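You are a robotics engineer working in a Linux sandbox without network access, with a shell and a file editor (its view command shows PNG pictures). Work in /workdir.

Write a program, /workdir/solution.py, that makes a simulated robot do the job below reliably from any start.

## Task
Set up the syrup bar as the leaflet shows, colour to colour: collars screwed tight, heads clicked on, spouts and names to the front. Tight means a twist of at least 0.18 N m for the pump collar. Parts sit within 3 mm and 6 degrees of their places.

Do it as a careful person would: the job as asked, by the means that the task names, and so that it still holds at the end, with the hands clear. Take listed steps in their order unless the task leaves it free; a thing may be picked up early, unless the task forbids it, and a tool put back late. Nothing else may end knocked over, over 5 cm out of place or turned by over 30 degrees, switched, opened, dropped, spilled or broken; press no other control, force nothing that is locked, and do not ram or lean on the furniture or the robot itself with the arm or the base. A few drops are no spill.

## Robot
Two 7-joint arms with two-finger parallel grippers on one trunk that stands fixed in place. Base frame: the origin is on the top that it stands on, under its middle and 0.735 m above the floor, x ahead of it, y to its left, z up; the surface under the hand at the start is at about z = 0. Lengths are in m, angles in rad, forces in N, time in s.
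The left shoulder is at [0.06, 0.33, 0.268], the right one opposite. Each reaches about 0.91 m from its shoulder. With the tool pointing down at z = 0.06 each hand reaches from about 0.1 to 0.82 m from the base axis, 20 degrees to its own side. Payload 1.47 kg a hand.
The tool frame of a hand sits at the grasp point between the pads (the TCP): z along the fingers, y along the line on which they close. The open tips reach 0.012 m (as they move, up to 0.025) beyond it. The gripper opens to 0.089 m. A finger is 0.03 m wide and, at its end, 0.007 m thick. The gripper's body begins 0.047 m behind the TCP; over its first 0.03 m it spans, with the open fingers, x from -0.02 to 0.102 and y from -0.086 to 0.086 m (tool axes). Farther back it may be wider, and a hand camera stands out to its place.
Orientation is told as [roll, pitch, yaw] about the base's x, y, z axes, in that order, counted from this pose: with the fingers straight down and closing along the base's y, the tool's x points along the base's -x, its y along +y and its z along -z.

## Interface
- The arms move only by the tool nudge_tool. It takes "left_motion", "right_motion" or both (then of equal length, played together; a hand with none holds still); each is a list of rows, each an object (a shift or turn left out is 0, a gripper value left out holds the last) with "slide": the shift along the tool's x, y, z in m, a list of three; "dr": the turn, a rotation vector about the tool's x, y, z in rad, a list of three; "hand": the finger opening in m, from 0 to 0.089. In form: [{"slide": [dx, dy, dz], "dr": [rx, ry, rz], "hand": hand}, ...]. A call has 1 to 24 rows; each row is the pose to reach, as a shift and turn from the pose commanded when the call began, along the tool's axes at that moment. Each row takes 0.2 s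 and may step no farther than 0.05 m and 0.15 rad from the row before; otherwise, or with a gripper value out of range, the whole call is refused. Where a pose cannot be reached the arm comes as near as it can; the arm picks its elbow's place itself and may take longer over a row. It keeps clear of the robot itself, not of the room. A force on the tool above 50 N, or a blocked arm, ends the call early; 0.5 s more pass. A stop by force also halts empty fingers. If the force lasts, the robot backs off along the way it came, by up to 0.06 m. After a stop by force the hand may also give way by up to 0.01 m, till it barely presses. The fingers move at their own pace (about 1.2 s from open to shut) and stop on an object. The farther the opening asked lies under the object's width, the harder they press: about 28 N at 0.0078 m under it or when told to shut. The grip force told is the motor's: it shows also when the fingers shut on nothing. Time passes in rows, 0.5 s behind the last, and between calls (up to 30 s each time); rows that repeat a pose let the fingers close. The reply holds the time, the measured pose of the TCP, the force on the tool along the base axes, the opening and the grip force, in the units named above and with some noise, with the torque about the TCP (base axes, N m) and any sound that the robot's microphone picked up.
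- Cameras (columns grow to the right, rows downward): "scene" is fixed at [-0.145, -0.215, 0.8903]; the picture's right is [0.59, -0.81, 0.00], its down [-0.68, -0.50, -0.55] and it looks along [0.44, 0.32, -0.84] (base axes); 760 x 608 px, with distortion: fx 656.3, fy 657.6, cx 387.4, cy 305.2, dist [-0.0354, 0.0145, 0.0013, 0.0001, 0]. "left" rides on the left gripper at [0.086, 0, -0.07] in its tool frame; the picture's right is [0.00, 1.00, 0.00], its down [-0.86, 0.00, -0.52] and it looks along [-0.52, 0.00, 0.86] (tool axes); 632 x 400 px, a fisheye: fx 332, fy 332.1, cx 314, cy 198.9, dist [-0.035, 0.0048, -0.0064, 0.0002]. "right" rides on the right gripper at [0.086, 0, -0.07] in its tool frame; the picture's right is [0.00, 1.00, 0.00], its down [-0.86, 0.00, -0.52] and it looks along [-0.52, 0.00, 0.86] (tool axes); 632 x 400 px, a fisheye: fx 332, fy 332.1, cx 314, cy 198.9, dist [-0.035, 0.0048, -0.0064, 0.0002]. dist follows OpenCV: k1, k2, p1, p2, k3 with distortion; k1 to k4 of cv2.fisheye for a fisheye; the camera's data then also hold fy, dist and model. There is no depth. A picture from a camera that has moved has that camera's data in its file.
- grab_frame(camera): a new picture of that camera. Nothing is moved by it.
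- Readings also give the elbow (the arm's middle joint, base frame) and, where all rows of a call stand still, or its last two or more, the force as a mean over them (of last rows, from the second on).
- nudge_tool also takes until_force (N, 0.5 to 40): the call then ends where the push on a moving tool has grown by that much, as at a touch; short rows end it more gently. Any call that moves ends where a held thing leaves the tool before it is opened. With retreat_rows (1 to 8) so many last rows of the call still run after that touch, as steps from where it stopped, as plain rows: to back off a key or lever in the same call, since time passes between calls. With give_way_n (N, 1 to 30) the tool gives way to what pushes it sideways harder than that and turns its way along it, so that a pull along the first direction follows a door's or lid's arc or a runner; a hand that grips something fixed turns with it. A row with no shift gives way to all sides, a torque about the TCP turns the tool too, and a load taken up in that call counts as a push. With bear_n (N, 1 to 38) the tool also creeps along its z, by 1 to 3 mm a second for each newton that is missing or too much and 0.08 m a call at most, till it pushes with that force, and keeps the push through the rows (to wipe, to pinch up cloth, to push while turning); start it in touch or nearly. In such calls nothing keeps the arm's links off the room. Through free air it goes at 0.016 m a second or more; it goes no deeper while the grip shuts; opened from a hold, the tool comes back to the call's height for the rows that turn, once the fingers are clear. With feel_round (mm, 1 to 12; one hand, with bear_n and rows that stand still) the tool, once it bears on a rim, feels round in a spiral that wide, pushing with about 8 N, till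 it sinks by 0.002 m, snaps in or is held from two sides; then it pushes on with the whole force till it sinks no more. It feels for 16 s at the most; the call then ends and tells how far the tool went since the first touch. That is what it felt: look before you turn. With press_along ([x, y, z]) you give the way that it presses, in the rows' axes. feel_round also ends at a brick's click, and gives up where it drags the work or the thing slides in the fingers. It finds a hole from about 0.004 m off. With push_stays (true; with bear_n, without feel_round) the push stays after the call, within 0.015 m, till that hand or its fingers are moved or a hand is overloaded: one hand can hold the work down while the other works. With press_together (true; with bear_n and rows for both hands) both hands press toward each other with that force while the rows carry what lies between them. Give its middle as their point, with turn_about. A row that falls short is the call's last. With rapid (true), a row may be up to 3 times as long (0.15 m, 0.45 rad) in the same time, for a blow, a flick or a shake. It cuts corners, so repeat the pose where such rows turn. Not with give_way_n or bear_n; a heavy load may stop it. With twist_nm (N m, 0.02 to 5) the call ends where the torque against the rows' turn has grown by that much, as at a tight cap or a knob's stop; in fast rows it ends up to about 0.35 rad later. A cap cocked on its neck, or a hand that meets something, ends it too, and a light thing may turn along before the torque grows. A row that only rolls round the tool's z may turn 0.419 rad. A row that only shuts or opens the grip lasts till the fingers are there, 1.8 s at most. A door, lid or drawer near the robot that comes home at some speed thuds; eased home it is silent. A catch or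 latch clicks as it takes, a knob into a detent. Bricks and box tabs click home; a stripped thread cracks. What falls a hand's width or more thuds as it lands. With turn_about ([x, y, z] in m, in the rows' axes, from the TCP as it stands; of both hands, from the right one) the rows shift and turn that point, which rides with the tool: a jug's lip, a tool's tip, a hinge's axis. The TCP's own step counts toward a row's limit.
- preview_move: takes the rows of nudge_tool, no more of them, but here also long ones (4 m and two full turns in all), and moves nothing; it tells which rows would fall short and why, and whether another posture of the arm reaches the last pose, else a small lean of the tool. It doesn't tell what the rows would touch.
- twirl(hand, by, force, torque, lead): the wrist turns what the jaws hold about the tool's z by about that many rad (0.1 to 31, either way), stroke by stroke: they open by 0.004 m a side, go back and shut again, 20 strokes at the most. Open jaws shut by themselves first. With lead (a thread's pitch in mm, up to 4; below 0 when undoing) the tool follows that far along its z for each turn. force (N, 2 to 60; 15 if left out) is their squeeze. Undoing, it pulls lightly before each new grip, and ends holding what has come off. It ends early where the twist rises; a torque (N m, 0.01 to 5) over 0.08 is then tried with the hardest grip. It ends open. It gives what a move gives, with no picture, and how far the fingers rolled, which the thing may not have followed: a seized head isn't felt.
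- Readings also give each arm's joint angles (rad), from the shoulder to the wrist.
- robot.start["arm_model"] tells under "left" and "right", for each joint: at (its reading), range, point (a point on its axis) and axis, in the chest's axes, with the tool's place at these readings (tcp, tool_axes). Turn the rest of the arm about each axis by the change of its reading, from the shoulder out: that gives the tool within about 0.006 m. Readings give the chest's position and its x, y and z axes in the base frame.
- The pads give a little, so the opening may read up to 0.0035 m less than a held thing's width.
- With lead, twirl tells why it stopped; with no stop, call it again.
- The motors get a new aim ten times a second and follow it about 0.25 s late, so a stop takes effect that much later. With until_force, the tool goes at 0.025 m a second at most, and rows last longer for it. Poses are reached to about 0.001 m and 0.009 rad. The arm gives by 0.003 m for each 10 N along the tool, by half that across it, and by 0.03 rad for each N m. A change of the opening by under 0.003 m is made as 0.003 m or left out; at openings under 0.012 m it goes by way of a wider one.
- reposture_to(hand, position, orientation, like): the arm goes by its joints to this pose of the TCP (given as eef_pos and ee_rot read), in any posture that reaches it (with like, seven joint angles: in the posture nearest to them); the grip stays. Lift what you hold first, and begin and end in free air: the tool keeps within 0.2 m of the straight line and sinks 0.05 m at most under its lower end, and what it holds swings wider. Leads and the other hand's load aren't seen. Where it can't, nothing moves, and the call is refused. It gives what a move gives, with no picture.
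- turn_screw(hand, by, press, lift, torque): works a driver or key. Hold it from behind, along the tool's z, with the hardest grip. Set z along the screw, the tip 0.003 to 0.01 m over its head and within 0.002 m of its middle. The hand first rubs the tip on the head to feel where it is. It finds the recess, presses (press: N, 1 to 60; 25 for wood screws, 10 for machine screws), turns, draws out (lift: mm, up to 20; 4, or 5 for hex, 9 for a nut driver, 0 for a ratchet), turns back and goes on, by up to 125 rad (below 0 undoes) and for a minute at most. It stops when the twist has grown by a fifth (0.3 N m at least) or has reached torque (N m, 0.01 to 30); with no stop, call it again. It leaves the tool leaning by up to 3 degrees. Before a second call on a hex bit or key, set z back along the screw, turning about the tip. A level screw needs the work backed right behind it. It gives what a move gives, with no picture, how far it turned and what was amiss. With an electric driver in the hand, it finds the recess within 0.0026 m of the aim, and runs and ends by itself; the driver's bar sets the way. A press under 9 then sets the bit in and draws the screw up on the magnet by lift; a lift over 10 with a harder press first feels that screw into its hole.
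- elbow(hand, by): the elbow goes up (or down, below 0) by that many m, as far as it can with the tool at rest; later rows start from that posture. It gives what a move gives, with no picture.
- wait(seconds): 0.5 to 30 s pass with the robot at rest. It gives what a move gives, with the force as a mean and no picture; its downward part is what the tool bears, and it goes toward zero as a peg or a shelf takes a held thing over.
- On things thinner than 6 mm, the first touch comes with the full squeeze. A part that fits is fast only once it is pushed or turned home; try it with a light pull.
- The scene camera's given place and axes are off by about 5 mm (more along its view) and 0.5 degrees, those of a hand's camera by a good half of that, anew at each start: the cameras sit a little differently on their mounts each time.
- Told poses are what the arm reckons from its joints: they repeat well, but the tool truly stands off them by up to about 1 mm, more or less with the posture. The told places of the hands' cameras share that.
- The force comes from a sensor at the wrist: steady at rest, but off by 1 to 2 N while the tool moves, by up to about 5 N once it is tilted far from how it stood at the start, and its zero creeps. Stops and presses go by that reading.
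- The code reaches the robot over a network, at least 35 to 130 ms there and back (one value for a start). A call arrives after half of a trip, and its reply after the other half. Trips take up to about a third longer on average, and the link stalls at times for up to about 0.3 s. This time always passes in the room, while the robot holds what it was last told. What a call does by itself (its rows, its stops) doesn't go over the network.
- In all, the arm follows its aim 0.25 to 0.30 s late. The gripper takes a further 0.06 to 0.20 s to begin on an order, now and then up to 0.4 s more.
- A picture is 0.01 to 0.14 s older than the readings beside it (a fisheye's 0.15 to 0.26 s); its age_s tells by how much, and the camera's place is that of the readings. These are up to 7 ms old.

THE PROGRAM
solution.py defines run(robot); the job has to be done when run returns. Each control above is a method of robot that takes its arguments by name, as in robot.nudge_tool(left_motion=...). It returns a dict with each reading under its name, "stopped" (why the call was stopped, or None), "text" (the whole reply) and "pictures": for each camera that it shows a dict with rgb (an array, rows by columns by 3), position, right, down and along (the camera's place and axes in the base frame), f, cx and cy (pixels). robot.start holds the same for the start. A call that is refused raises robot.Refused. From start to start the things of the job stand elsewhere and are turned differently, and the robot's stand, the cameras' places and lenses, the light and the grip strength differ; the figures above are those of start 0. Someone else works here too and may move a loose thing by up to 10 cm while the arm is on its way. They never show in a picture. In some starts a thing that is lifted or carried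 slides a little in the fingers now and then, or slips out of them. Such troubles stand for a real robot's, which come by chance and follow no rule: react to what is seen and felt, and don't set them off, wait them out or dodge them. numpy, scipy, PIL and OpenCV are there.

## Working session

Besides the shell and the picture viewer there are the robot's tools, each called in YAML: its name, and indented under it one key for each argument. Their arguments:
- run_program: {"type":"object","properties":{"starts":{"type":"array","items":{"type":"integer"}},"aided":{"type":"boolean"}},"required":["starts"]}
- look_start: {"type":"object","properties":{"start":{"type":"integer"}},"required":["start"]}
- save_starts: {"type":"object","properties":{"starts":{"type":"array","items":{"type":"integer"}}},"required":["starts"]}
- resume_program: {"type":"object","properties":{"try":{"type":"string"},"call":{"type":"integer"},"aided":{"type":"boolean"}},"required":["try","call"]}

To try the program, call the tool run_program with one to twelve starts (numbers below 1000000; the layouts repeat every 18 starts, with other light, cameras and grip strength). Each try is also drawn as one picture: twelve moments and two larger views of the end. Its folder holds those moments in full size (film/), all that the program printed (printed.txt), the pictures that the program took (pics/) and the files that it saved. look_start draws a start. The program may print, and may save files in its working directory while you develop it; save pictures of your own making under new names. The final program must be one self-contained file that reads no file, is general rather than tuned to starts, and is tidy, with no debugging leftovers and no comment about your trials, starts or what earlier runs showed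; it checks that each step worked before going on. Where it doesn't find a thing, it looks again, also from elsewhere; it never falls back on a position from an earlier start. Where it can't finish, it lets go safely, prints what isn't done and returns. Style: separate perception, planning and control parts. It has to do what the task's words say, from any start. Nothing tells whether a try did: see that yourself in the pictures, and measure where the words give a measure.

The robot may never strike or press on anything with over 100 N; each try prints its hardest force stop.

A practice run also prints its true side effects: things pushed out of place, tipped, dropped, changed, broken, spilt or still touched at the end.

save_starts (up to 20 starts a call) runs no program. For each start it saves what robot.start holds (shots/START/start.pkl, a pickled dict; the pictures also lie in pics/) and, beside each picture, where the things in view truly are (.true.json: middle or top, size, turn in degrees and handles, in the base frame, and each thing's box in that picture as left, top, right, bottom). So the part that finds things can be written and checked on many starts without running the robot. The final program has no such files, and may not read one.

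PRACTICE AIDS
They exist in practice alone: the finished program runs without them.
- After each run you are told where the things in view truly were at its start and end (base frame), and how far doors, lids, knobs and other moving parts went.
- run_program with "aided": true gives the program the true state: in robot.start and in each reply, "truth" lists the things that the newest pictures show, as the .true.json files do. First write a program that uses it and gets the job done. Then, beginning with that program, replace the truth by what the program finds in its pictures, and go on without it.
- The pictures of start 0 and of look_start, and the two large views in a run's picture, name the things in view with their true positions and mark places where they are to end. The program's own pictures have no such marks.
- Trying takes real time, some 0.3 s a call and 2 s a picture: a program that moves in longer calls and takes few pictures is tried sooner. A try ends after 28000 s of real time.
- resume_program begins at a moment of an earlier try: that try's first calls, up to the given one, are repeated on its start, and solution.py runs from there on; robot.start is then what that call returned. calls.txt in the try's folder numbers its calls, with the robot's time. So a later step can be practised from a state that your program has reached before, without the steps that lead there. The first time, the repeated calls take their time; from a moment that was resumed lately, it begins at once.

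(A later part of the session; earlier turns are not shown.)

```bash
cd /workdir && cat src/f_*
```

```text
# ======================================================================================
# Planning: grasps, clearances and paths
# ======================================================================================

class Grip(NamedTuple):
    pinch: tuple        # in the part's frame
    pad: tuple          # the same point in the tool's frame
    floor: float        # the fingertips stay above this height of the part
    width: float
    opening: float
    squeeze: float      # the opening asked for to hold it
    yaws: tuple         # of the tool about the pinch
    leans: tuple        # of the tool about the closing line, best first; below 0 lowers the camera
    fits: tuple         # the yaws at which the part fits its seat
    entry: float = 0.0  # height above its seat at which it may first touch
    force: float = 0.0  # with which it is set on its seat
    proud: float = 0.0  # how far above its seat it rests until it is fastened
    spare: float = 0.0  # how much higher still it may be let go


ROUND = tuple(np.arange(12) * np.pi / 6)
SQUARE = ROUND[::3]
ACROSS = (np.pi / 2, -np.pi / 2)
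ABOUT_ACROSS = tuple(np.outer((1, 0.8, 1.2), ACROSS).flat)
UPRIGHT = (0, -0.25, 0.25, -0.45)
GRIPS = {
    'bottle': Grip((0, 0, 0.078), (0, 0, 0.009), 0.05, 0.0495, 0.076, 0.0, SQUARE, UPRIGHT + (0.45, -0.65, 0.65),
                   SQUARE, entry=0.026, force=6, spare=0.012),
    'pump': Grip((0, 0, 0.011), (0, 0, 0.019), 0.0045, 0.0147, 0.035, 0.0, ROUND, UPRIGHT,
                 ROUND, entry=0.108, force=5, spare=0.012),
    'collar': Grip((0, 0, 0.009), (0, 0, 0.017), 0.002, 0.037, 0.056, 0.0, ROUND, UPRIGHT,
                   ROUND, entry=0.057, force=4, proud=0.006, spare=0.006),
    'head': Grip((0, 0, 0.021), (0, 0, 0.007), 0.003, 0.0255, 0.045, 0.0, ABOUT_ACROSS, UPRIGHT,
                 (0,), entry=0.013, force=11, proud=0.006, spare=0.0025),
    'card': Grip((0, 0, 0.038), (-0.006, 0, 0.0155), 0.02, 0.052, 0.064, 0.048, ACROSS[:1],
                 (-0.55, -0.47, -0.65, -0.4, -0.8), (0,), entry=0.016, force=4, spare=0.008),
    'caddy': Grip((0, -0.0328, 0.025), (0, 0, 0.017), 0.018, 0.0485, 0.066, 0.0, (0, np.pi), UPRIGHT[:3], (0,)),
    'rack': Grip((0, 0, 0.116), (0, 0, 0.006), 0.09, 0.044, 0.066, 0.0, (0, np.pi), UPRIGHT, (0,)),
}
OVER_ALL = 0.215        # nothing on the table but the leaflet is this high
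ROOMY = 0.015           # more clearance than this earns nothing
SWEEP = np.array([0.5, 0.5, 0.3, 0.3, 0.2, 0.2, 0.08])      # about how far a radian of each joint moves the hand
DETOURS = np.random.default_rng(0).normal(size=(80, 7)) * [0.4, 0.4, 0, 0.5, 0.2, 0.4, 1.0]


def tool_down(x, y, z, yaw, lean=0.0):
    return flat_pose(x, y, yaw, z) @ pose_of(turn=TOOL_DOWN) @ pose_of(turn=(0, lean, 0))


def grasps_of(kind):
    """Tool poses in a part's frame, each with a price for being less handy."""
    grip = GRIPS[kind]
    for yaw, (rank, lean) in itertools.product(grip.yaws, enumerate(grip.leans)):
        tool = tool_down(*grip.pinch, yaw, lean) @ inverse(pose_of(grip.pad))
        lowest = carry(tool, [(x, 0, fingertip(grip.width)) for x in (-0.015, 0.015)])[:, 2].min()
        yield raised(tool, max(grip.floor - lowest, 0)), 0.25 * rank


def gripped(kind, seen, grasp):
    """The pose in the tool's frame of a part that was seen there, once the pads have centred and squared it."""
    in_hand = pose_of(seen[:3, 3], grasp[:3, :3].T) if kind == 'bottle' else seen
    return shifted(in_hand, (carry(seen, GRIPS[kind].pinch) * [1, 0, 1]) - carry(in_hand, GRIPS[kind].pinch))


def finger_balls(gap):
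    tip = fingertip(gap)
    return [(x, sign * (gap / 2 + out), tip - back, radius) for sign in (-1, 1)
            for xs, out, back, radius in (((-0.011, 0, 0.011), 0.004, 0.0045, 0.0045), ((-0.011, 0.011), 0.004, 0.014, 0.005),
                                          ((-0.007, 0.007), 0.008, 0.028, 0.009), ((-0.007, 0.007), 0.008, 0.043, 0.009),
                                          ((0,), 0.019, 0.064, 0.017), ((0,), 0.022, 0.085, 0.02))
            for x in xs]


def load_balls(thing, in_hand):
    """Balls in the tool's frame that cover a held part."""
    balls = []
    for solid in thing.solids:
        radius = length(solid.half[:2]) if solid.corner < solid.half[0] else solid.half[0]
        balls += [(*carry(in_hand @ solid.frame, (0, 0, z)), radius)
                  for z in np.linspace(-1, 1, 5) * max(solid.half[2] - radius / 2, 0)]
    return balls


def headroom(tool, balls):
    """How far the tool has to rise for the balls that ride on it to pass over everything."""
    balls = np.vstack([LINK_BALLS[LINK_BALLS[:, 0] == TOOL, 1:], balls])
    return OVER_ALL - (carry(tool, balls[:, :3])[:, 2] - balls[:, 3]).min()


def column(tool, balls):
    """Tool poses on the way straight up from this one to where it can travel."""
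    rise = max(headroom(tool, balls), 0.04)
    return [raised(tool, share * rise) for share in (0, 0.08, 0.2, 0.4, 0.7, 1)]


def other(side):
    return SIDES[1 - SIDES.index(side)]


def high_posture(side, heading, radius, height, roll=0.0):
    """A posture with the tool pointing down; the heading counts outward from straight ahead."""
    heading = -MIRROR[side] * heading
    x, y = SHOULDER[side][:2] + radius * np.array([np.cos(heading), np.sin(heading)])
    return postures_for(side, [tool_down(x, y, height, heading + np.pi - MIRROR[side] * roll)])[0][0]


PARKS = {side: [high_posture(side, heading, *fold) for heading in (0.8, 1.3, 0.3, 1.8, 2.3, 2.8, -0.2)
                for fold in ((0.3, 0.42), (0.42, 0.42), (0.3, 0.42, 1.5), (0.2, 0.42, 1.5), (0.42, 0.55))]
         for side in SIDES}


def gaps_between(middles, radii, balls):
    """For balls at an array of places, the gap to the nearest of a list of fixed balls."""
    return (cdist(middles.reshape(-1, 3), balls[:, :3]) - balls[:, 3]).min(1).reshape(middles.shape[:-1]) - radii


def body_room(gap):
    """What a gap between parts of the robot is worth: the robot itself keeps them 1 to 3 cm apart."""
    return 0.6 * (gap - 0.014)


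class Space:
    """The room that one arm has among the things, the mast and the other arm."""

    def __init__(self, side, things, riding, idle=None):
        """riding: balls of the fingers and their load; idle: the other arm's posture, if it is settled."""
        self.side, self.riding = side, riding
        self.obstacles = obstacles_of(things)
        balls = np.column_stack(arm_balls(other(side), np.zeros(7) if idle is None else idle, finger_balls(WIDE_OPEN)))
        self.bodies = np.vstack([balls[:6] if idle is None else balls, MAST_BALLS])
        self.snags = [thing.pose for thing in things if (thing.kind, thing.colour) == ('snag', side)]
        self.links = np.concatenate([LINK_BALLS[:, 0], np.full(len(riding), TOOL + 1)])

    def from_bodies(self, postures):
        middles, radii = arm_balls(self.side, postures, self.riding)
        return body_room(gaps_between(middles, radii, self.bodies)[:, self.links >= 2].min(1))

    def clearance(self, postures, floor=0.0):
        """The least gap round the arm at each posture. Down at the table the hand needs less room."""
        middles, radii = arm_balls(self.side, postures, self.riding)
        low, far, fingers = self.links <= 2, self.links >= 5, self.links > TOOL
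        things = np.minimum(self.obstacles.distance(middles), middles[..., 2] - floor) - radii
        things -= np.select([self.links < TOOL, self.links == TOOL], [0.01, 0.002], 0.0)
        if not floor:
            things[:, self.links == TOOL] *= 1.6
            things[:, fingers] = 4 * (self.obstacles.distance(middles[:, fingers]) - radii[fingers])
        itself = body_room(length(middles[:, far, None] - middles[:, None, low]) - radii[far, None] - radii[low])
        return np.min([things[:, self.links > 2].min(1), itself.min((1, 2)), self.from_bodies(postures)], axis=0)

    def rate(self, columns):
        """For lists of tool poses: the postures along each and its price, which is inf where it is not clear."""
        columns = np.asarray(columns)
        joints, valid = postures_for(self.side, columns.reshape(-1, 4, 4))
        joints, valid = joints.reshape(*columns.shape[:2], 7), valid.reshape(columns.shape[:2]).all(1)
        valid &= np.abs(np.diff(joints, axis=1)).max((1, 2), initial=0) < 1.0
        gap = np.full(len(columns), -1.0)
        if valid.any():
            gap[valid] = self.clearance(joints[valid].reshape(-1, 7)).reshape(valid.sum(), -1).min(1)
        price = (2 * (1 - np.minimum(gap / ROOMY, 1)) + 2 * (np.abs(joints[..., 6]).max(1) / 2.85) ** 6
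                 + ramp(joints[..., 3].max(1), 2.9, 3.15) + 0.6 * ramp(-joints[..., 3].min(1), -1.9, -0.7)
                 + ramp(np.abs(joints[..., 4]).max(1), 0.8, 2.0)
                 + sum(1.5 * ramp(-np.abs((columns[:, 0] - snag) * [1, 1, 1, 10]).max((1, 2)), -0.8, 0)
                       for snag in self.snags))
        return joints, np.where(gap > 0, price, np.inf)

    def path(self, start, goal):
        """Postures that lead from start to goal high over the table, or None."""
        floor = OVER_ALL - 0.02
        at_ends = self.clearance(np.array([start, goal]), floor).min() - 0.003
        routes = [[goal]]
        for radius, height in ((0.42, 0.42), (0.3, 0.42), (0.2, 0.42), (0.2, 0.32), (0.3, 0.5), (0.16, 0.5),
                               (0.55, 0.38)):
            bent = high_posture(self.side, 0, radius, height) * [0, 1, 1, 1, 1, 1, 0]
            leave, arrive = (bent + end * [1, 0, 0, 0, 0, 0, 1] for end in (start, goal))
            routes += [[(leave + arrive) / 2, goal], [leave, goal], [arrive, goal], [leave, arrive, goal]]
        detours = (start + goal) / 2 + DETOURS
        routes += [[via, goal] for via in detours[in_range(detours)] if tool_at(self.side, via)[2, 2] < -0.8]
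        for needed, route in itertools.product((ROOMY, 0.005), routes):
            legs = list(zip([start] + route, route))
            swept = np.vstack([np.linspace(a, b, 2 + int(np.abs(b - a) @ SWEEP / 0.012)) for a, b in legs])
            if self.clearance(swept, floor).min() >= min(needed, at_ends):
                return [stop for a, b in legs for stop in np.linspace(a, b, 2 + int(np.abs(b - a)[:6].max()))[1:]]
        return None


def parks_for(side, postures, things, riding, idle):
    """Postures of the other arm that leave room for these of this arm, the best first."""
    parks = [idle] + list(itertools.compress(PARKS[other(side)], Space(
        other(side), things, finger_balls(WIDE_OPEN)).clearance(np.array(PARKS[other(side)])) > ROOMY))
    room = np.minimum([Space(side, [], riding, park).from_bodies(postures).min() for park in parks], 0.03).round(3)
    return [parks[k] for k in np.argsort(-room, kind='stable') if room[k] > 0]


def plan_travel(side, postures, things, riding, now):
    """Paths for the other arm to make way and for this arm to reach the last of the postures, or None."""
    idle = other(side)
    for park in parks_for(side, postures, things, riding, now[idle]):
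        away = [] if park is now[idle] else Space(idle, things, finger_balls(WIDE_OPEN), now[side]).path(now[idle], park)
        there = None if away is None else Space(side, things, riding, park).path(now[side], postures[-1])
        if there:
            return away, there
    return None


class Reach(NamedTuple):
    price: float
    side: str
    choice: int             # which of the tool poses on offer
    postures: np.ndarray    # from the tool pose up to where the arm travels


def reaches(tools, things, fingers, loads=None, sides=SIDES):
    """The ways to get to any of the tool poses from above, the cheapest first; loads has balls for each pose."""
    columns, found = [column(tool, fingers + load) for tool, load in zip(tools, loads or itertools.repeat([]))], []
    for side in sides:
        postures, prices = Space(side, things, fingers).rate(columns)
        found += [Reach(prices[k], side, k, postures[k]) for k in np.flatnonzero(np.isfinite(prices))]
    return sorted(found, key=lambda reach: reach.price)


def has_room(reach, things, fingers, now):
    return bool(parks_for(reach.side, reach.postures, things, fingers, now[other(reach.side)]))


class Transfer(NamedTuple):
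    price: float
    thing: Thing
    grasp: np.ndarray       # the tool's pose in the thing's frame
    pick: Reach
    put: Reach


def plan_transfer(thing, goal, things, now):
    """The best grasp with which one arm can both take a thing and set it at the goal, or None."""
    grip = GRIPS[thing.kind]
    things, fingers = [each for each in things if each is not thing], finger_balls(grip.opening)
    grasps, handiness = zip(*grasps_of(thing.kind))
    loads = [load_balls(thing, inverse(grasp)) for grasp in grasps] if thing.kind in SEAT_HEIGHTS else None
    picks, puts = (reaches([pose @ grasp for grasp in grasps], things, fingers, loads) for pose in (thing.pose, goal))
    turned = np.array([[flat_pose(0, 0, fit) @ grasp for fit in grip.fits] for grasp in grasps])
    alike = (np.abs(turned[:, :, None] - np.array(grasps)).max((3, 4)) < 1e-6).any(1)
    pairs = [Transfer(pick.price + put.price + handiness[pick.choice], thing, grasps[pick.choice], pick, put)
             for pick in picks for put in puts if pick.side == put.side and alike[pick.choice, put.choice]]
    return next((pair for pair in sorted(pairs, key=lambda pair: pair.price)
                 if has_room(pair.pick, things, fingers, now) and has_room(pair.put, things, fingers, now)), None)


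def plan_put(part, in_hand, seat, things, side, now):
    """The way to bring a held part to its seat, its choice being one of the yaws that fit; or None."""
    grip = GRIPS[part.kind]
    fingers, loads = finger_balls(grip.opening), [load_balls(part, in_hand)] * len(grip.fits)
    ways = reaches([seat @ flat_pose(0, 0, fit) @ inverse(in_hand) for fit in grip.fits], things, fingers, loads, [side])
    return next((way for way in ways if has_room(way, things, fingers, now)), None)


def plan_press(seat, things, now):
    """The way to press a head on to this seat with shut fingers, or None; and the tool's pose once it is home."""
    tools, fingers = [seat @ tool_down(0, 0, HEAD_TOP + fingertip(0), yaw) for yaw in ROUND], finger_balls(0)
    way = min((way for way in reaches(tools, things, fingers) if has_room(way, things, fingers, now)),
              key=lambda way: way.price + 0.2 * np.abs(way.postures[0] - now[way.side]).max(), default=None)
    return way, way and tools[way.choice]


def with_rolls(postures):
    """The postures, and those through which the wrist may roll from the first."""
    return np.vstack([[[*postures[0][:6], roll] for roll in np.linspace(-3, 3, 21)], postures])


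def can_twirl(side, posture, things, idle):
    space = Space(side, things, finger_balls(GRIPS['collar'].opening), idle)
    return tool_at(side, posture)[2, 2] < -0.999 and space.clearance(with_rolls([posture])).min() > 0.002


def plan_twirl(collar, things, now):
    """An upright grasp of a seated collar, where possible with room for the wrist to roll all round; or None."""
    things, fingers = [each for each in things if each is not collar], finger_balls(GRIPS['collar'].opening)
    grasps = [grasp for grasp, price in grasps_of('collar') if not price]
    ways = reaches([collar.pose @ grasp for grasp in grasps], things, fingers)
    rolling = [way._replace(postures=with_rolls(way.postures)) for way in ways if can_twirl(way.side, way.postures[0], things, None)]
    return next((Transfer(way.price, collar, grasps[way.choice], way, way) for way in rolling + ways
                 if has_room(way, things, fingers, now)), None)


def fitting_price(part, caddy, fixtures, now):
    """How awkward a part is to fit as the last of its kind, with the caddy at this pose."""
    fitted = [Thing(kind, colour, seat_of(kind, colour, caddy)) for kind in KINDS[:KINDS.index(part.kind) + 1]
              for colour in COLOURS if (kind, colour) != (part.kind, part.colour)]
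    things = [Thing('caddy', None, caddy), *fitted, *fixtures]
    transfer = plan_transfer(part, seat_of(part.kind, part.colour, caddy), things, now)
    return transfer.price if transfer else np.inf


def slides_of(thing, home, things, distances, angles):
    """Yields the poses round its home to which a thing can be slid without touching anything, each with a price."""
    obstacles = obstacles_of(each for each in things if each is not thing)
    half = np.vstack([solid.corners for solid in thing.solids]).max(0)
    rim = np.array(list(itertools.product(np.linspace(-1, 1, 21), np.linspace(-1, 1, 9), (0.2, 1)))) * half
    for distance, angle in itertools.product(distances, angles):
        for heading in np.arange(12 if distance else 1) * np.pi / 6:
            goal = shifted(home, distance * np.array([np.cos(heading), np.sin(heading), 0])) @ flat_pose(0, 0, angle)
            swept = np.vstack(np.linspace(carry(thing.pose, rim), carry(goal, rim), 4)[1:])
            gaps = obstacles.distance(swept), gaps_between(swept * [1, 1, 0], 0, FEET), swept[:, 0] - 0.02
            if np.min(gaps) > 0.012:
                yield goal, 10 * distance + abs(angle)


def plan_slide(scene, thing, now, price_at, distances, angles, bearable=2.3):
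    """The transfer and goal of the slide that makes the cards easiest to fit and hems in no other part, or None.

    price_at(part, pose) is how awkward a part is to fit with the slid thing at that pose.
    """
    waiting = [part for part in scene.loose[1:] if part.pose is not None and not scene.is_seated(part)]

    def card_price(pose):
        return max((price_at(part, pose) for part in waiting if part.kind == 'card'), default=0.0)

    def hems_in(pose):
        return any(np.isinf(price_at(part, pose)) for part in waiting if apart(part.pose, pose) < 0.25)

    if thing.pose is None or scene.caddy.pose is None:
        return None
    standing = np.inf if hems_in(thing.pose) else card_price(thing.pose)
    if standing < bearable:
        return None
    slides = slides_of(thing, scene.homes.get(thing, thing.pose), scene.things, distances, angles)
    offers = [(card_price(goal), effort, goal) for goal, effort in slides]
    for price, _, goal in sorted(offers, key=lambda offer: offer[0] + offer[1])[:16]:
        transfer = price < standing - 0.6 and plan_transfer(thing, goal, scene.things, now)
        if transfer and not hems_in(goal):
            return transfer, goal
    return None


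def plan_caddy_slide(scene, now):
    """A small slide of the empty caddy if its card slots are hard to reach, or a wider one if nothing else helps."""
    def price_at(part, pose):
        price = fitting_price(part, pose, scene.fixtures, now)
        if part.kind != 'card' or price < 2:
            return price
        without_rack = [thing for thing in scene.fixtures if thing is not scene.rack]
        return min(price, 0.7 + fitting_price(part, pose, without_rack, now))

    return (plan_slide(scene, scene.caddy, now, price_at, (0, 0.044), (0, -0.23, 0.23, -0.45, 0.45))
            or plan_slide(scene, scene.caddy, now, price_at, (0.044, 0.09, 0.14), (0, -0.45, 0.45, -0.9, 0.9), np.inf))


def plan_rack_slide(scene, now):
    """A slide of the empty rack, if it stands in the way of the hand that brings the cards."""
    def price_at(part, pose):
        fixtures = [Thing('rack', None, pose) if thing is scene.rack else thing for thing in scene.fixtures]
        return fitting_price(part, scene.caddy.pose, fixtures, now)

    return plan_slide(scene, scene.rack, now, price_at, (0.04, 0.08, 0.12, 0.17), (0,))


def plan_rack_return(scene, now):
    rack, home = scene.rack, scene.homes.get(scene.rack)
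    transfer = home is not None and apart(rack.pose, home) > 0.02 and plan_transfer(rack, home, scene.things, now)
    return transfer and (transfer, home)
```

```bash
cd /workdir && cat src/h_*
```

```text
# ======================================================================================
# Control: both arms getting about, looking and handling things
# ======================================================================================

# Where the hands look round from: side, the tool's x, y, z, and the direction from it to its camera.
LOOKOUTS = (('left', 0.36, 0.2, 0.4, 0.0), ('right', 0.36, -0.2, 0.4, 0.0), ('left', 0.3, 0.25, 0.38, -1.6),
            ('left', 0.33, 0.33, 0.36, -2.1), ('left', 0.36, 0.45, 0.38, 0.3), ('left', 0.24, 0.42, 0.36, 1.6),
            ('left', 0.3, 0.1, 0.28, -0.6), ('right', 0.3, -0.25, 0.36, -1.3), ('right', 0.25, -0.1, 0.3, 2.8),
            ('right', 0.3, 0.05, 0.36, 1.4), ('right', 0.33, 0.05, 0.28, 0.2))
# Tries at a seat: mm towards the hand's camera, mm along the closing line, degrees of yaw.
AIMS = np.array([(0, 0, 0), (0, 0, 0), (0.9, 0, 0), (-0.9, 0, 0), (0, 0.8, 1.2), (0, -0.8, -1.2), (1.8, 0, 0),
                 (-1.8, 0, 0), (0, 0.8, -2.4), (0, -0.8, 2.4)]) * [0.001, 0.001, np.pi / 180]
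GUARD = 9               # N; ends a move that should touch nothing
BOTTLE_WEIGHT = 1.2     # N, at the least
CADDY_RELIEF = 11       # N taken off the caddy's weight to slide it; it is too heavy to be lifted
TWIST = 0.25            # N m; the task asks for 0.18
THREAD_PITCH = 3        # mm


class Hands:
    """The two arms at work in a scene, which they keep up to date."""

    def __init__(self, robot, scene):
        self.robot, self.scene = robot, scene
        self.arms = {side: Arm(robot, side) for side in SIDES}
        self.errand = None      # the side and the tool pose that the last travel was for

    # ---- getting about

    def now(self):
        return {side: arm.joints for side, arm in self.arms.items()}

    def busy(self):
        return next((arm for arm in self.arms.values() if arm.hold), None)

    def travel(self, arm, postures):
        """Goes to the last of the postures, with the other arm clear of all of them."""
        self.errand = arm.side, tool_at(arm.side, postures[0])
        for each in self.arms.values():
            each.rise()
        paths = plan_travel(arm.side, postures, self.scene.things, arm.riding(), self.now())
        if paths is None:
            raise Trouble(f'the {arm.side} arm has no clear way')
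        self.arms[other(arm.side)].follow(paths[0])
        arm.follow(paths[1])

    def recover(self):
        """Brings the hands up, holding nothing but a part that is still on its way."""
        if self.errand:
            self.scene.snags.append(Thing('snag', *self.errand))
        for arm in self.arms.values():
            arm.rest()
            if arm.hold and (arm.hold.part.pose is not None or not arm.still_holds()):
                arm.hold = None
            if not arm.hold and arm.is_low():
                arm.grip(min(arm.gap + 0.015, WIDE_OPEN))
            arm.rise()

    # ---- looking

    def look(self, arm):
        arm.rest()
        reply = self.robot.grab_frame(camera=arm.side)
        DBG.reply(reply)  #D
        return view_from(reply['pictures'][arm.side], arm.side, self.arms)

    def look_from(self, side, x, y, z, bearing, lean=0.0):
        """The view from a high place, in a list that is empty if the hand can't go there."""
        arm, things = self.arms[side], self.scene.things
        for each in self.arms.values():
            each.rise()
        postures, price = Space(side, things, arm.riding()).rate([[tool_down(x, y, z, bearing + np.pi, lean)]])
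        if np.isinf(price[0]) or not plan_travel(side, postures[0], things, arm.riding(), self.now()):
            return []
        self.travel(arm, postures[0])
        return [self.look(arm)]

    def survey(self):
        scene = self.scene
        views = [view_from(picture, camera, self.arms) for camera, picture in self.robot.start['pictures'].items()]
        scene.find_room(views)
        for arm in self.arms.values():
            arm.go(raised(arm.pose, max(0.36 - arm.pose[2, 3], 0.01)))
        for lookout in LOOKOUTS:
            views += self.look_from(*lookout)
            scene.find_room(views)
        views = [view for view in views if view.fisheye]
        scene.survey(views, [arm.mount for arm in self.arms.values()])
        scene.find_room(views)
        DBG.survey(self)  #D

    def search(self):
        """Looks round until nothing is missing, beginning where it was last seen."""
        scene, views = self.scene, []
        held = [arm.hold.part for arm in self.arms.values() if arm.hold]
        lost = [thing for thing in scene.missing() if thing not in held]
        near = next((scene.last_seen[thing][:2, 3] for thing in lost if thing in scene.last_seen), np.zeros(2))
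        for lookout in sorted(LOOKOUTS, key=lambda lookout: length(lookout[1:3] - near)):
            if not lost:
                return
            views += self.look_from(*lookout)
            for thing in lost if len(views) > 1 else ():
                scene.find(thing, views, RECOGNISED + 0.15 * (len(views) < 5))
                DBG.found(thing)  #D
            lost = [thing for thing in lost if thing.pose is None]

    def inspect(self, arm, body, views):
        """Adds a view, and refits what the hand holds and the things that it is about to meet."""
        scene, hold, view = self.scene, arm.hold, self.look(arm)
        views.append(view)
        if hold:
            if not arm.still_holds():
                raise Trouble(f'the {hold.part} has left the fingers')
            hold.in_hand, agreement = scene.track_held(hold.part, hold.in_hand, arm.pose, view)
            if agreement < 0.7 * hold.agreement:
                hold.in_doubt = True
                raise Trouble(f'the {hold.part} seems to have slipped in the fingers')
        near = [thing for thing in scene.loose if thing.pose is not None and thing not in body
                and not scene.is_seated(thing) and length((thing.pose - arm.pose)[:2, 3]) < 0.25]
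        lost = scene.gone(near, view) + ([] if not body or scene.refit(body, views) else body)
        if lost:
            scene.lose(*lost)
            raise Trouble('not where it was: ' + names(lost))

    def show(self, arm):
        """Holds a part out for the other hand's camera, to see from two sides how it lies in the fingers."""
        hold, helper, towards = arm.hold, self.arms[other(arm.side)], MIRROR[arm.side]
        helper.grip(WIDE_OPEN)
        lean = np.clip(np.arctan2(hold.in_hand[0, 2], -hold.in_hand[2, 2]), -0.55, 0.55)
        self.look_from(arm.side, 0.28, -0.08 * towards, 0.38, 0.7 * towards, lean)
        views = self.look_from(helper.side, 0.28, 0.11 * towards, 0.38, np.pi / 2 * towards, -0.6) + [self.look(arm)]
        in_hand = self.scene.locate_held(hold.part, hold.in_hand, arm.pose, views)
        if in_hand is None:
            hold.misses += 1
            raise Trouble(f'the {hold.part} is not seen in the fingers')
        hold.in_hand, agreement = self.scene.track_held(hold.part, in_hand, arm.pose, views[-1])
        hold.agreement, hold.in_doubt = min(agreement, 0.85 * hold.agreement), False

    # ---- handling

    def take(self, transfer, beside=()):
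        """Closes a hand on a thing, looking at it, and at the things beside it, again on the way down."""
        thing, grasp, arm = transfer.thing, transfer.grasp, self.arms[transfer.pick.side]
        grip, views = GRIPS[thing.kind], []
        body = [thing, *beside] if thing in self.scene.loose else []
        if abs(arm.gap - grip.opening) > 0.003:
            arm.rise()
            arm.grip(grip.opening)
        self.travel(arm, transfer.pick.postures)
        top = np.vstack([solid.corners for solid in thing.solids])[:, 2].max()
        for height, step, force in ((top - grasp[2, 3] + fingertip(grip.opening) + 0.015, 0.02, GUARD), (0, 0.003, 5)):
            self.inspect(arm, body, views)
            if not reaches([thing.pose @ grasp], self.scene.others(thing), finger_balls(grip.opening), sides=[arm.side]):
                raise Trouble(f'there is no room for the hand at the {thing}')
            arm.go(raised(thing.pose @ grasp, height), step=step, until_force=force)
        self.inspect(arm, body, views)
        if apart(arm.pose, thing.pose @ grasp) > 0.004:
            raise Trouble(f'the {thing} is not between the fingers')
        arm.grip(grip.squeeze)
        DBG.note('took', thing, arm)  #D
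        if abs(arm.gap - grip.width) > 0.003:
            raise Trouble(f'the fingers did not close on the {thing}')
        return arm

    def pick(self, transfer):
        part, arm = transfer.thing, self.take(transfer)
        in_hand = gripped(part.kind, inverse(arm.pose) @ part.pose, transfer.grasp)
        arm.hold = Hold(part, in_hand, (transfer.pick.postures, arm.pose))
        self.scene.lose(part)
        arm.go(raised(arm.pose, 0.03), step=0.006)
        arm.rise()
        DBG.picked(arm)  #D
        return arm

    def put_back(self, arm):
        """Sets the held part down where it was taken from."""
        postures, tool = arm.hold.way_back
        self.travel(arm, postures)
        arm.go(raised(tool, arm.pose[2, 3] - tool[2, 3]))
        if not arm.move(raised(tool, 0.025), step=0.01, until_force=5):
            arm.move(raised(tool, -0.004), step=0.002, until_force=4)
        arm.release(arm.hold.part)

    def put(self, arm):
        """Sets the held part on its seat, and keeps hold of it."""
        scene, hold, part, views = self.scene, arm.hold, arm.hold.part, []
        grip, supports = GRIPS[part.kind], scene.supports(part)
        if hold.in_doubt:
            self.show(arm)
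        way = plan_put(part, hold.in_hand, scene.seat(part), scene.things, arm.side, self.now())
        if way is None:
            hold.misses += 1
            raise Trouble(f'the {part} cannot be brought to its place as it is held')

        def aim_at(forward=0, sideways=0, yaw=0):
            tool = scene.seat(part) @ flat_pose(0, 0, grip.fits[way.choice] + yaw) @ inverse(hold.in_hand)
            return shifted(tool, level_axes(tool)[:, :2] @ (forward, sideways))

        self.travel(arm, way.postures)
        self.inspect(arm, supports, views)
        arm.go(raised(aim_at(), grip.entry + 0.008), step=0.02, until_force=GUARD)
        for offset in AIMS[:None if hold.misses else 4]:
            self.inspect(arm, supports, views[:1])
            if self.lower(arm, aim_at(*offset)):
                part.pose = raised(scene.seat(part) @ flat_pose(0, 0, grip.fits[way.choice]), grip.proud)
                return
        hold.misses, hold.in_doubt = hold.misses + 1, True
        raise Trouble(f'the {part} does not go in')

    def lower(self, arm, aim):
        """One try at a seat; tells whether the held part went in. If not, the hand is above the seat again."""
        part, borne = arm.hold.part, arm.force[2]
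        grip = GRIPS[part.kind]
        arm.go(raised(aim, grip.entry + 0.004), step=0.002)
        DBG.note('over', part, arm)  #D
        stopped = grip.entry > 0.04 and arm.move(raised(aim, 0.03), step=0.004, until_force=grip.force)
        stopped = stopped or arm.move(raised(aim, -0.005 - 0.0006 * grip.force), step=0.0015, until_force=grip.force)
        DBG.note(f'down {(arm.pose - aim)[2, 3] * 1000:.1f} {bool(stopped)}', part, arm)  #D
        if not arm.still_holds():
            raise Trouble(f'the {part} has left the fingers')
        reached = arm.pose
        if stopped and reached[2, 3] - aim[2, 3] < grip.proud + grip.spare:
            return True
        arm.go(raised(reached, aim[2, 3] + grip.entry + 0.008 - reached[2, 3]), step=0.01)
        if part.kind in ('pump', 'collar', 'head') and borne - arm.rest()[2] > BOTTLE_WEIGHT:
            DBG.note('STUCK', part, arm)  #D
            arm.move(reached, step=0.002, until_force=grip.force)       # it is on, and has lifted the bottle
            return True
        return False

    def drag(self, transfer, goal):
        """Takes hold of a thing and slides or turns it to the goal without lifting it."""
        scene, thing = self.scene, transfer.thing
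        self.travel(self.arms[transfer.pick.side], np.vstack([transfer.put.postures, transfer.pick.postures]))
        start, arm = thing.pose, self.take(transfer)
        scene.homes.setdefault(thing, thing.pose)
        in_hand = inverse(arm.pose) @ thing.pose
        feel = {'bear_n': CADDY_RELIEF, 'press_along': [0, 0, -1]} if thing is scene.caddy else {'until_force': 15}
        arm.move(shifted(goal, (thing.pose - start)[:3, 3]) @ inverse(in_hand), step=0.003, **feel)
        moved = arm.pose @ in_hand
        thing.pose = flat_pose(*moved[:2, 3], yaw_of(moved), start[2, 3])
        DBG.note(f'dragged {goal[:2, 3].round(3)} {np.degrees(yaw_of(goal)):.0f}', thing, arm)  #D
        arm.release(thing)
        return arm

    def tighten(self, collar, arm):
        """Screws a collar down, with the hand that holds it if that holds it well and can turn there."""
        scene = self.scene
        if arm and (apart(arm.pose @ arm.hold.in_hand, collar.pose) > 0.004
                    or not can_twirl(arm.side, arm.joints, scene.others(collar), self.now()[other(arm.side)])):
            arm.release(collar)
            arm = None
        if arm is None:
            transfer = plan_twirl(collar, scene.things, self.now())
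            if transfer is None:
                raise Trouble(f'no hand can turn the {collar}')
            arm = self.take(transfer, scene.supports(collar))
        reply = arm.twirl(by=20, force=20, torque=TWIST, lead=THREAD_PITCH)
        DBG.note(f'twirl {reply["stopped"]} {reply.get("fingers rolled")} {reply.get("heard")}', collar, arm)  #D
        arm.release(collar)
        if 'torque asked' not in str(reply['stopped']):
            raise Trouble(f'the {collar} did not come tight')
        collar.pose = scene.seat(collar)
        return arm

    def click(self, head):
        """Presses a head home with the shut fingertips."""
        way, home = plan_press(self.scene.seat(head), self.scene.others(head), self.now())
        if way is None:
            raise Trouble(f'no hand can press the {head}')
        arm = self.arms[way.side]
        arm.rise()
        arm.grip(0)
        self.travel(arm, way.postures)
        arm.go(raised(home, 0.016), step=0.01, until_force=GUARD)
        idle = arm.rest()
        arm.move(home, step=0.0015, until_force=4)
        pushed, clicked = np.zeros(3), False
        while not clicked and (arm.force - idle)[2] < 42 and pushed[2] > -0.06:
            step = 0.0002 * (arm.force - idle) * [1, 1, 0] - (0.003 if (arm.force - idle)[2] < 15 else 0.0012) * UP
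            reply, above = arm.push(step), arm.pose[2, 3] - home[2, 3]
            pushed += step
            clicked = 'snap' in str(reply.get('heard')) or abs(above) < 0.001 and (arm.force - idle)[2] > 30
            DBG.note(f'press {above * 1000:.1f} {reply.get("heard")}', head, arm, clicked)  #D
            if reply['stopped'] or above < -0.004:
                break
        arm.push(0.012 * UP - pushed)
        arm.grip(0.07)
        if not clicked:
            raise Trouble(f'the {head} did not click')
        head.pose = self.scene.seat(head)
        return arm
```

```bash
cd /workdir && cat src/i_*; cat dbg.py; cat exp1.py; cat lg; cat build.py; cat ed.py
```

```text
# ======================================================================================
# The job
# ======================================================================================

PLACE_TOLERANCE, SPOUT_TOLERANCE = 0.003, np.radians(4)
MOST_TROUBLES = 40


class Job:
    """The leaflet's steps, each checked and tried again where it went wrong."""

    def __init__(self, robot):
        self.scene = Scene()
        self.hands = Hands(robot, self.scene)
        self.done, self.clicked, self.troubles = set(), set(), 0

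    def pending(self, kinds=KINDS):
        return [part for kind in kinds for part in self.scene.parts[kind].values()
                if part not in self.done or not self.scene.is_seated(part)]

    def persist(self, step, *arguments, tries=12):
        """Does a step, after each trouble anew; tells whether it was done."""
        self.scene.snags.clear()
        for _ in range(tries):
            try:
                step(*arguments)
                DBG.snap(self)  #D
                return True
            except Trouble as trouble:
                print(f'Trouble: {trouble}')
                DBG.trouble(self)  #D
                self.troubles += 1
                if self.troubles > MOST_TROUBLES:
                    raise
            with contextlib.suppress(Trouble):
                self.hands.recover()
        return False

    def verify(self, part, view, proud=0.0):
        """Checks that the view shows a part in its place."""
        scene = self.scene
        believed = part.pose
        if not scene.refit([part], [view], ON_ITS_SEAT):
            scene.lose(part)
            raise Trouble(f'the {part} is not seen in its place')
        error = inverse(raised(scene.seat(part), proud)) @ part.pose
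        DBG.say(f'verify {(error[:3, 3] * 1000).round(1)} {np.degrees(wrap(yaw_of(error), np.pi / 2)):.1f}', part)  #D
        part.pose = pose_of(believed[:3, 3], part.pose[:3, :3])
        if part.kind == 'bottle':
            scene.refit([part], [view])
        if part.kind == 'head' and abs(yaw_of(error)) > SPOUT_TOLERANCE:
            raise Trouble(f'the spout of the {part} is not to the front')
        if length(error[:3, 3]) > PLACE_TOLERANCE + proud:
            raise Trouble(f'the {part} does not sit well')

    def fit_head(self, head, arm):
        """Lets go of a head on its stem, or else turns its spout to the front; then clicks it on."""
        scene, hands = self.scene, self.hands
        if arm:
            arm.release(head)
        else:
            goal = pose_of(head.pose[:3, 3], scene.seat(head)[:3, :3])
            transfer = plan_transfer(head, goal, scene.things, hands.now())
            if transfer is None:
                raise Trouble(f'no hand can turn the {head}')
            arm = hands.drag(transfer, goal)
        if head not in self.clicked:
            self.verify(head, hands.look(arm), GRIPS['head'].proud)
            arm = hands.click(head)
            self.clicked.add(head)
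        return arm

    def fetch(self, parts):
        """Picks up the handiest of the parts."""
        scene, hands = self.scene, self.hands
        transfers = [plan_transfer(part, scene.seat(part), scene.things, hands.now())
                     for part in parts if part.pose is not None]
        if not any(transfers):
            scene.lose(*parts)
            raise Trouble('out of sight or reach: ' + names(parts))
        transfer = min(filter(None, transfers), key=lambda transfer: transfer.price)
        self.done.discard(transfer.thing)
        self.clicked.discard(transfer.thing)
        return hands.pick(transfer)

    def advance(self, kinds):
        """Brings the next part to its place and fastens it."""
        scene, hands = self.scene, self.hands
        arm = hands.busy()
        if arm and arm.hold.misses >= (5 if arm.hold.part.kind in scene.stands else 2):
            hands.put_back(arm)
        hands.search()
        if not any(map(scene.is_seated, scene.loose)):
            self.shift(plan_caddy_slide)
        arm, pending = hands.busy(), self.pending(kinds)
        if not pending:
            return
        parts = [part for part in pending if part.kind == pending[0].kind]
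        if scene.caddy.pose is None or arm and arm.hold.part not in parts:
            if arm:
                hands.put_back(arm)
            raise Trouble('the work so far is not as it was')
        seated = [part for part in parts if scene.is_seated(part) and part.kind in ('collar', 'head')]
        if not arm and not seated:
            arm = self.fetch(parts)
        part = arm.hold.part if arm else seated[0]
        if arm:
            hands.put(arm)
        if part.kind == 'collar':
            arm = hands.tighten(part, arm)
        elif part.kind == 'head':
            arm = self.fit_head(part, arm)
        else:
            arm.release(part)
        self.verify(part, hands.look(arm))
        self.done.add(part)

    def assemble(self, kinds):
        while self.pending(kinds):
            if not self.persist(self.advance, kinds):
                raise Trouble('the next part could not be fitted')

    def shift(self, plan):
        """Slides the caddy or the rack for as long as plan(scene, postures) asks for it."""
        scene, hands = self.scene, self.hands
        for _ in range(3):
            slide = plan(scene, hands.now())
            if not slide:
                return
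            if hands.busy():
                hands.put_back(hands.busy())
            else:
                hands.drag(*slide)
                if slide[0].thing is scene.caddy:
                    scene.lose(scene.caddy)
            hands.search()

    def look_over(self):
        """Looks at the whole bar; what is amiss becomes pending again."""
        scene, views = self.scene, []
        x, y, _ = carry(scene.caddy.pose, (0, -0.04, 0))
        for turn, side in itertools.product((0, 0.6, -0.6, 1.4, -1.4, np.pi), SIDES):
            views = views or self.hands.look_from(side, x, y, 0.29, yaw_of(scene.caddy.pose) - np.pi / 2 + turn)
        for view in views:
            scene.lose(*scene.gone([part for part in self.done if part.pose is not None], view))
            for head in filter(scene.is_seated, scene.parts['head'].values()):
                scene.refit([head], [view])
                if abs(yaw_of(inverse(scene.caddy.pose) @ head.pose)) > 1.2 * SPOUT_TOLERANCE:
                    self.done.discard(head)

    def work(self):
        DBG.resume(self)  #D
        self.persist(self.hands.survey, tries=3)
        self.assemble(KINDS[:-1])
        self.persist(self.shift, plan_rack_slide, tries=3)
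        try:
            self.assemble(KINDS)
            self.persist(self.look_over, tries=2)
            self.assemble(KINDS)
        finally:
            self.let_go()
            if not self.persist(self.shift, plan_rack_return, tries=3):
                print('Not done: the rack is not back in its place')

    def let_go(self):
        """Ends with the hands empty and clear of everything."""
        for _ in range(3):
            with contextlib.suppress(Trouble):
                self.hands.recover()
                if not self.hands.busy():
                    return
                self.hands.put_back(self.hands.busy())


def run(robot):
    job = Job(robot)
    DBG.job = job  #D
    try:
        job.work()
    except Trouble as trouble:
        print(f'Giving up: {trouble}')
    job.let_go()
    print('Not done: ' + names(job.pending()) if job.pending() else 'The syrup bar is set up.')
    DBG.end()  #D
import pickle, time, traceback
class DBG:
    job=None; lines=[]; n=0; t=0; truth=[]; events=[]; t0=time.time(); stopped=None; STOP=99
    @classmethod
    def say(c,*a):
        c.lines.append(f'{c.t:5.0f} p{c.n-1:<3d} '+' '.join(map(str,a))); open('log.txt','a').write(c.lines[-1]+'\n')
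    @classmethod
    def reply(c,r):
        c.t=r.get('time',c.t)
        if r.get('truth'): c.truth=r['truth']; c.watch()
        odd={k:v for k,v in r.items() if k=='heard' or 'leant' in k or 'reach' in k or 'short' in k}
        if odd or (r.get('stopped') and 'as was asked' not in r['stopped']): c.say('   reply',str(r.get('stopped'))[:150],odd)
    @classmethod
    def picture(c,p,cam,arms):
        q=dict(p); q['rgb']=cv2.imencode('.png',np.ascontiguousarray(p['rgb']))[1]
        j=c.job; st=[(t.kind,t.colour,t.pose) for t in j.scene.things] if j else []
        pickle.dump(dict(n=c.n,cam=cam,pic=q,q={h:a.joints for h,a in arms.items()},gaps={h:a.gap for h,a in arms.items()},tools={h:a.pose for h,a in arms.items()},
            mounts={h:a.mount.copy() for h,a in arms.items()},things=st,truth=c.truth,load={h:(a.hold.part.kind,a.hold.part.colour,a.hold.in_hand) for h,a in arms.items() if a.hold}),open(f'views{c.n//40:02d}.pkl','ab')); c.n+=1
    @classmethod
    def true_of(c,t,pose):
        out=[]
        for o in c.truth:
            if o['name'].split()[-1]==t.kind and (t.kind in('collar','caddy') or o['name'].startswith(t.colour)):
                mid={'bottle':(0,0,.061),'pump':(0,0,-.032),'collar':(0,0,.009),'head':(0,-.016,.012),'card':(0,0,.023),'caddy':(0,0,.02)}[t.kind]
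                out.append(((carry(pose,mid)-o['centre'])*1000,o))
        if not out: return ''
        e,o=min(out,key=lambda e:length(e[0])); s=f" err {e.round(1)} true {o['yaw']} {o['tilt']}"
        for a in c.job.hands.arms.values():
            if a.hold and str(a.hold.part)==str(t): s+=f" inh {(carry(inverse(a.pose),o['centre'])*1000).round(1)}"
        return s
    @classmethod
    def fit(c,body,views,shares,seen,tag='fit'):
        c.say('  ',tag,'; '.join(f'{t} {a:.2f}/{b:.2f}' for t,a,b in zip(body,shares,seen)),(body[0].pose[:3,3]*1000).round(1),f'{np.degrees(yaw_of(body[0].pose)):.1f} {np.degrees(tilt_of(body[0].pose)):.1f}',c.true_of(body[0],body[0].pose))
    @classmethod
    def note(c,what,t,arm,show=True):
        c.say(what if show else '   '+what,t,arm.side[0],(arm.pose[:3,3]*1000).round(1),'F',arm.force,'gap',arm.gap,'q',arm.joints.round(1))
    @classmethod
    def survey(c,j):
        c.say('survey',[str(t) for t in j.scene.missing()],[(a.mount[:3,3]*1000).round(1) for a in j.arms.values()])
    @classmethod
    def trouble(c,j):
        c.say('TROUBLE',traceback.format_exc().strip().split('\n')[-1]); c.STOP-=1
        if c.STOP<=0: j.troubles=99
    @classmethod
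    def found(c,t):
        if t.pose is not None: c.say('found',t,np.round(t.score,2),(t.pose[:3,3]*1000).round(1),f'{np.degrees(tilt_of(t.pose)):.0f}',c.true_of(t,t.pose))
    @classmethod
    def picked(c,arm): pass
    last={}; RESUME=None
    @classmethod
    def watch(c):
        held=[str(a.hold.part).split()[-1] for a in c.job.hands.arms.values() if a.hold] if c.job else []
        for o in c.truth:
            seen=c.last.setdefault(o['name'],[]); k=min(seen,key=lambda p:length(np.subtract(p['centre'],o['centre'])),default=None)
            d=9 if k is None else length(np.subtract(k['centre'],o['centre']))
            if o['name']=='pump collar' and len(seen)<3 and d>.01: seen.append(o); continue
            if k is None: seen.append(o); continue
            if d>.004 or abs(o['tilt']-k['tilt'])>4:
                if o['centre'][2]<.07 and o['name'].split()[-1] not in held or o['tilt']>20: c.say('MOVED',o['name'],k['centre'],'->',o['centre'],o['yaw'],o['tilt'])
                if o['name']=='pump collar': seen.append(o)
                else: seen[:]=[o]
    @classmethod
    def snap(c,j):
        T=j.scene.things
        pickle.dump(dict(poses=[t.pose for t in T],done=[t in j.done for t in T],mounts={h:a.mount for h,a in j.hands.arms.items()}),open(f'snap{c.t:.1f}.pkl','wb'))
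    @classmethod
    def resume(c,j):
        if not c.RESUME: return False
        d=pickle.load(open(c.RESUME,'rb'))
        for t,p,k in zip(j.scene.things,d['poses'],d['done']):
            t.pose=p
            if k: j.done.add(t); j.clicked.add(t)
        for h,a in j.hands.arms.items(): a.mount[:]=d['mounts'][h]
        j.hands.survey=lambda:None
        if any(d['done']): globals()['plan_caddy_slide']=lambda *a:None
        return True
    @classmethod
    def end(c): print('done',len(c.job.done),'pictures',c.n,'cpu %.0f'%time.process_time())
np.set_printoptions(suppress=True,linewidth=200)
DBG.STOP=22; _did=set()
def _picked(arm):
    S=DBG.job.scene; p=arm.hold.part; c=S.caddy.pose
    if not (-1.8<yaw_of(c)<.35 and c[1,3]>.08) or p.colour!='green' or p in _did: return
    _did.add(p); tool=arm.hold.way_back[1]; g=GRIPS[p.kind]; d=dict(bottle=.015,pump=.023,collar=.01,head=.01,card=.008)[p.kind]
    arm.move(raised(tool,.02),step=.01); arm.move(tool,step=.003); arm.grip(g.opening); arm.move(raised(tool,d)); arm.grip(g.squeeze)
    arm.go(raised(arm.pose,.03),step=.006); arm.rise(); DBG.say('INJECT',p,d,arm.gap)
DBG.picked=_picked
#!/bin/bash
# lg RUN [from] [to] : condensed log
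sed -n "${2:-1},${3:-9999}p" /workdir/runs/$1*/log.txt | sed 's/ q \[.*//; s/  */ /g; s/<run_path>.Trouble: //' | cut -c1-170
import glob,sys
src=''.join(open(f).read() for f in sorted(glob.glob('/workdir/src/*.py')))
if not sys.argv[1:]: src=''.join(l for l in src.splitlines(True) if not l.rstrip().endswith('#D'))
for f in sys.argv[1:]: src+='\n\n'+(open(f).read() if f.endswith('.py') else f+'\n')
open('/workdir/solution.py','w').write(src); compile(src,'solution.py','exec'); print(src.count('\n'),'lines')
def sub(f,a,b,n=1):
    import glob; f=glob.glob(f'src/{f}_*')[0] if len(f)==1 else f
    s=open(f).read(); assert s.count(a)==n,(f,a,s.count(a)); open(f,'w').write(s.replace(a,b))
def between(f,a,b,new):
    import glob; f=glob.glob(f'src/{f}_*')[0] if len(f)==1 else f
    s=open(f).read(); assert s.count(a)==1,(f,a,s.count(a)); i=s.index(a); j=s.index(b,i+1) if b else len(s); open(f,'w').write(s[:i]+new+s[j:])
```

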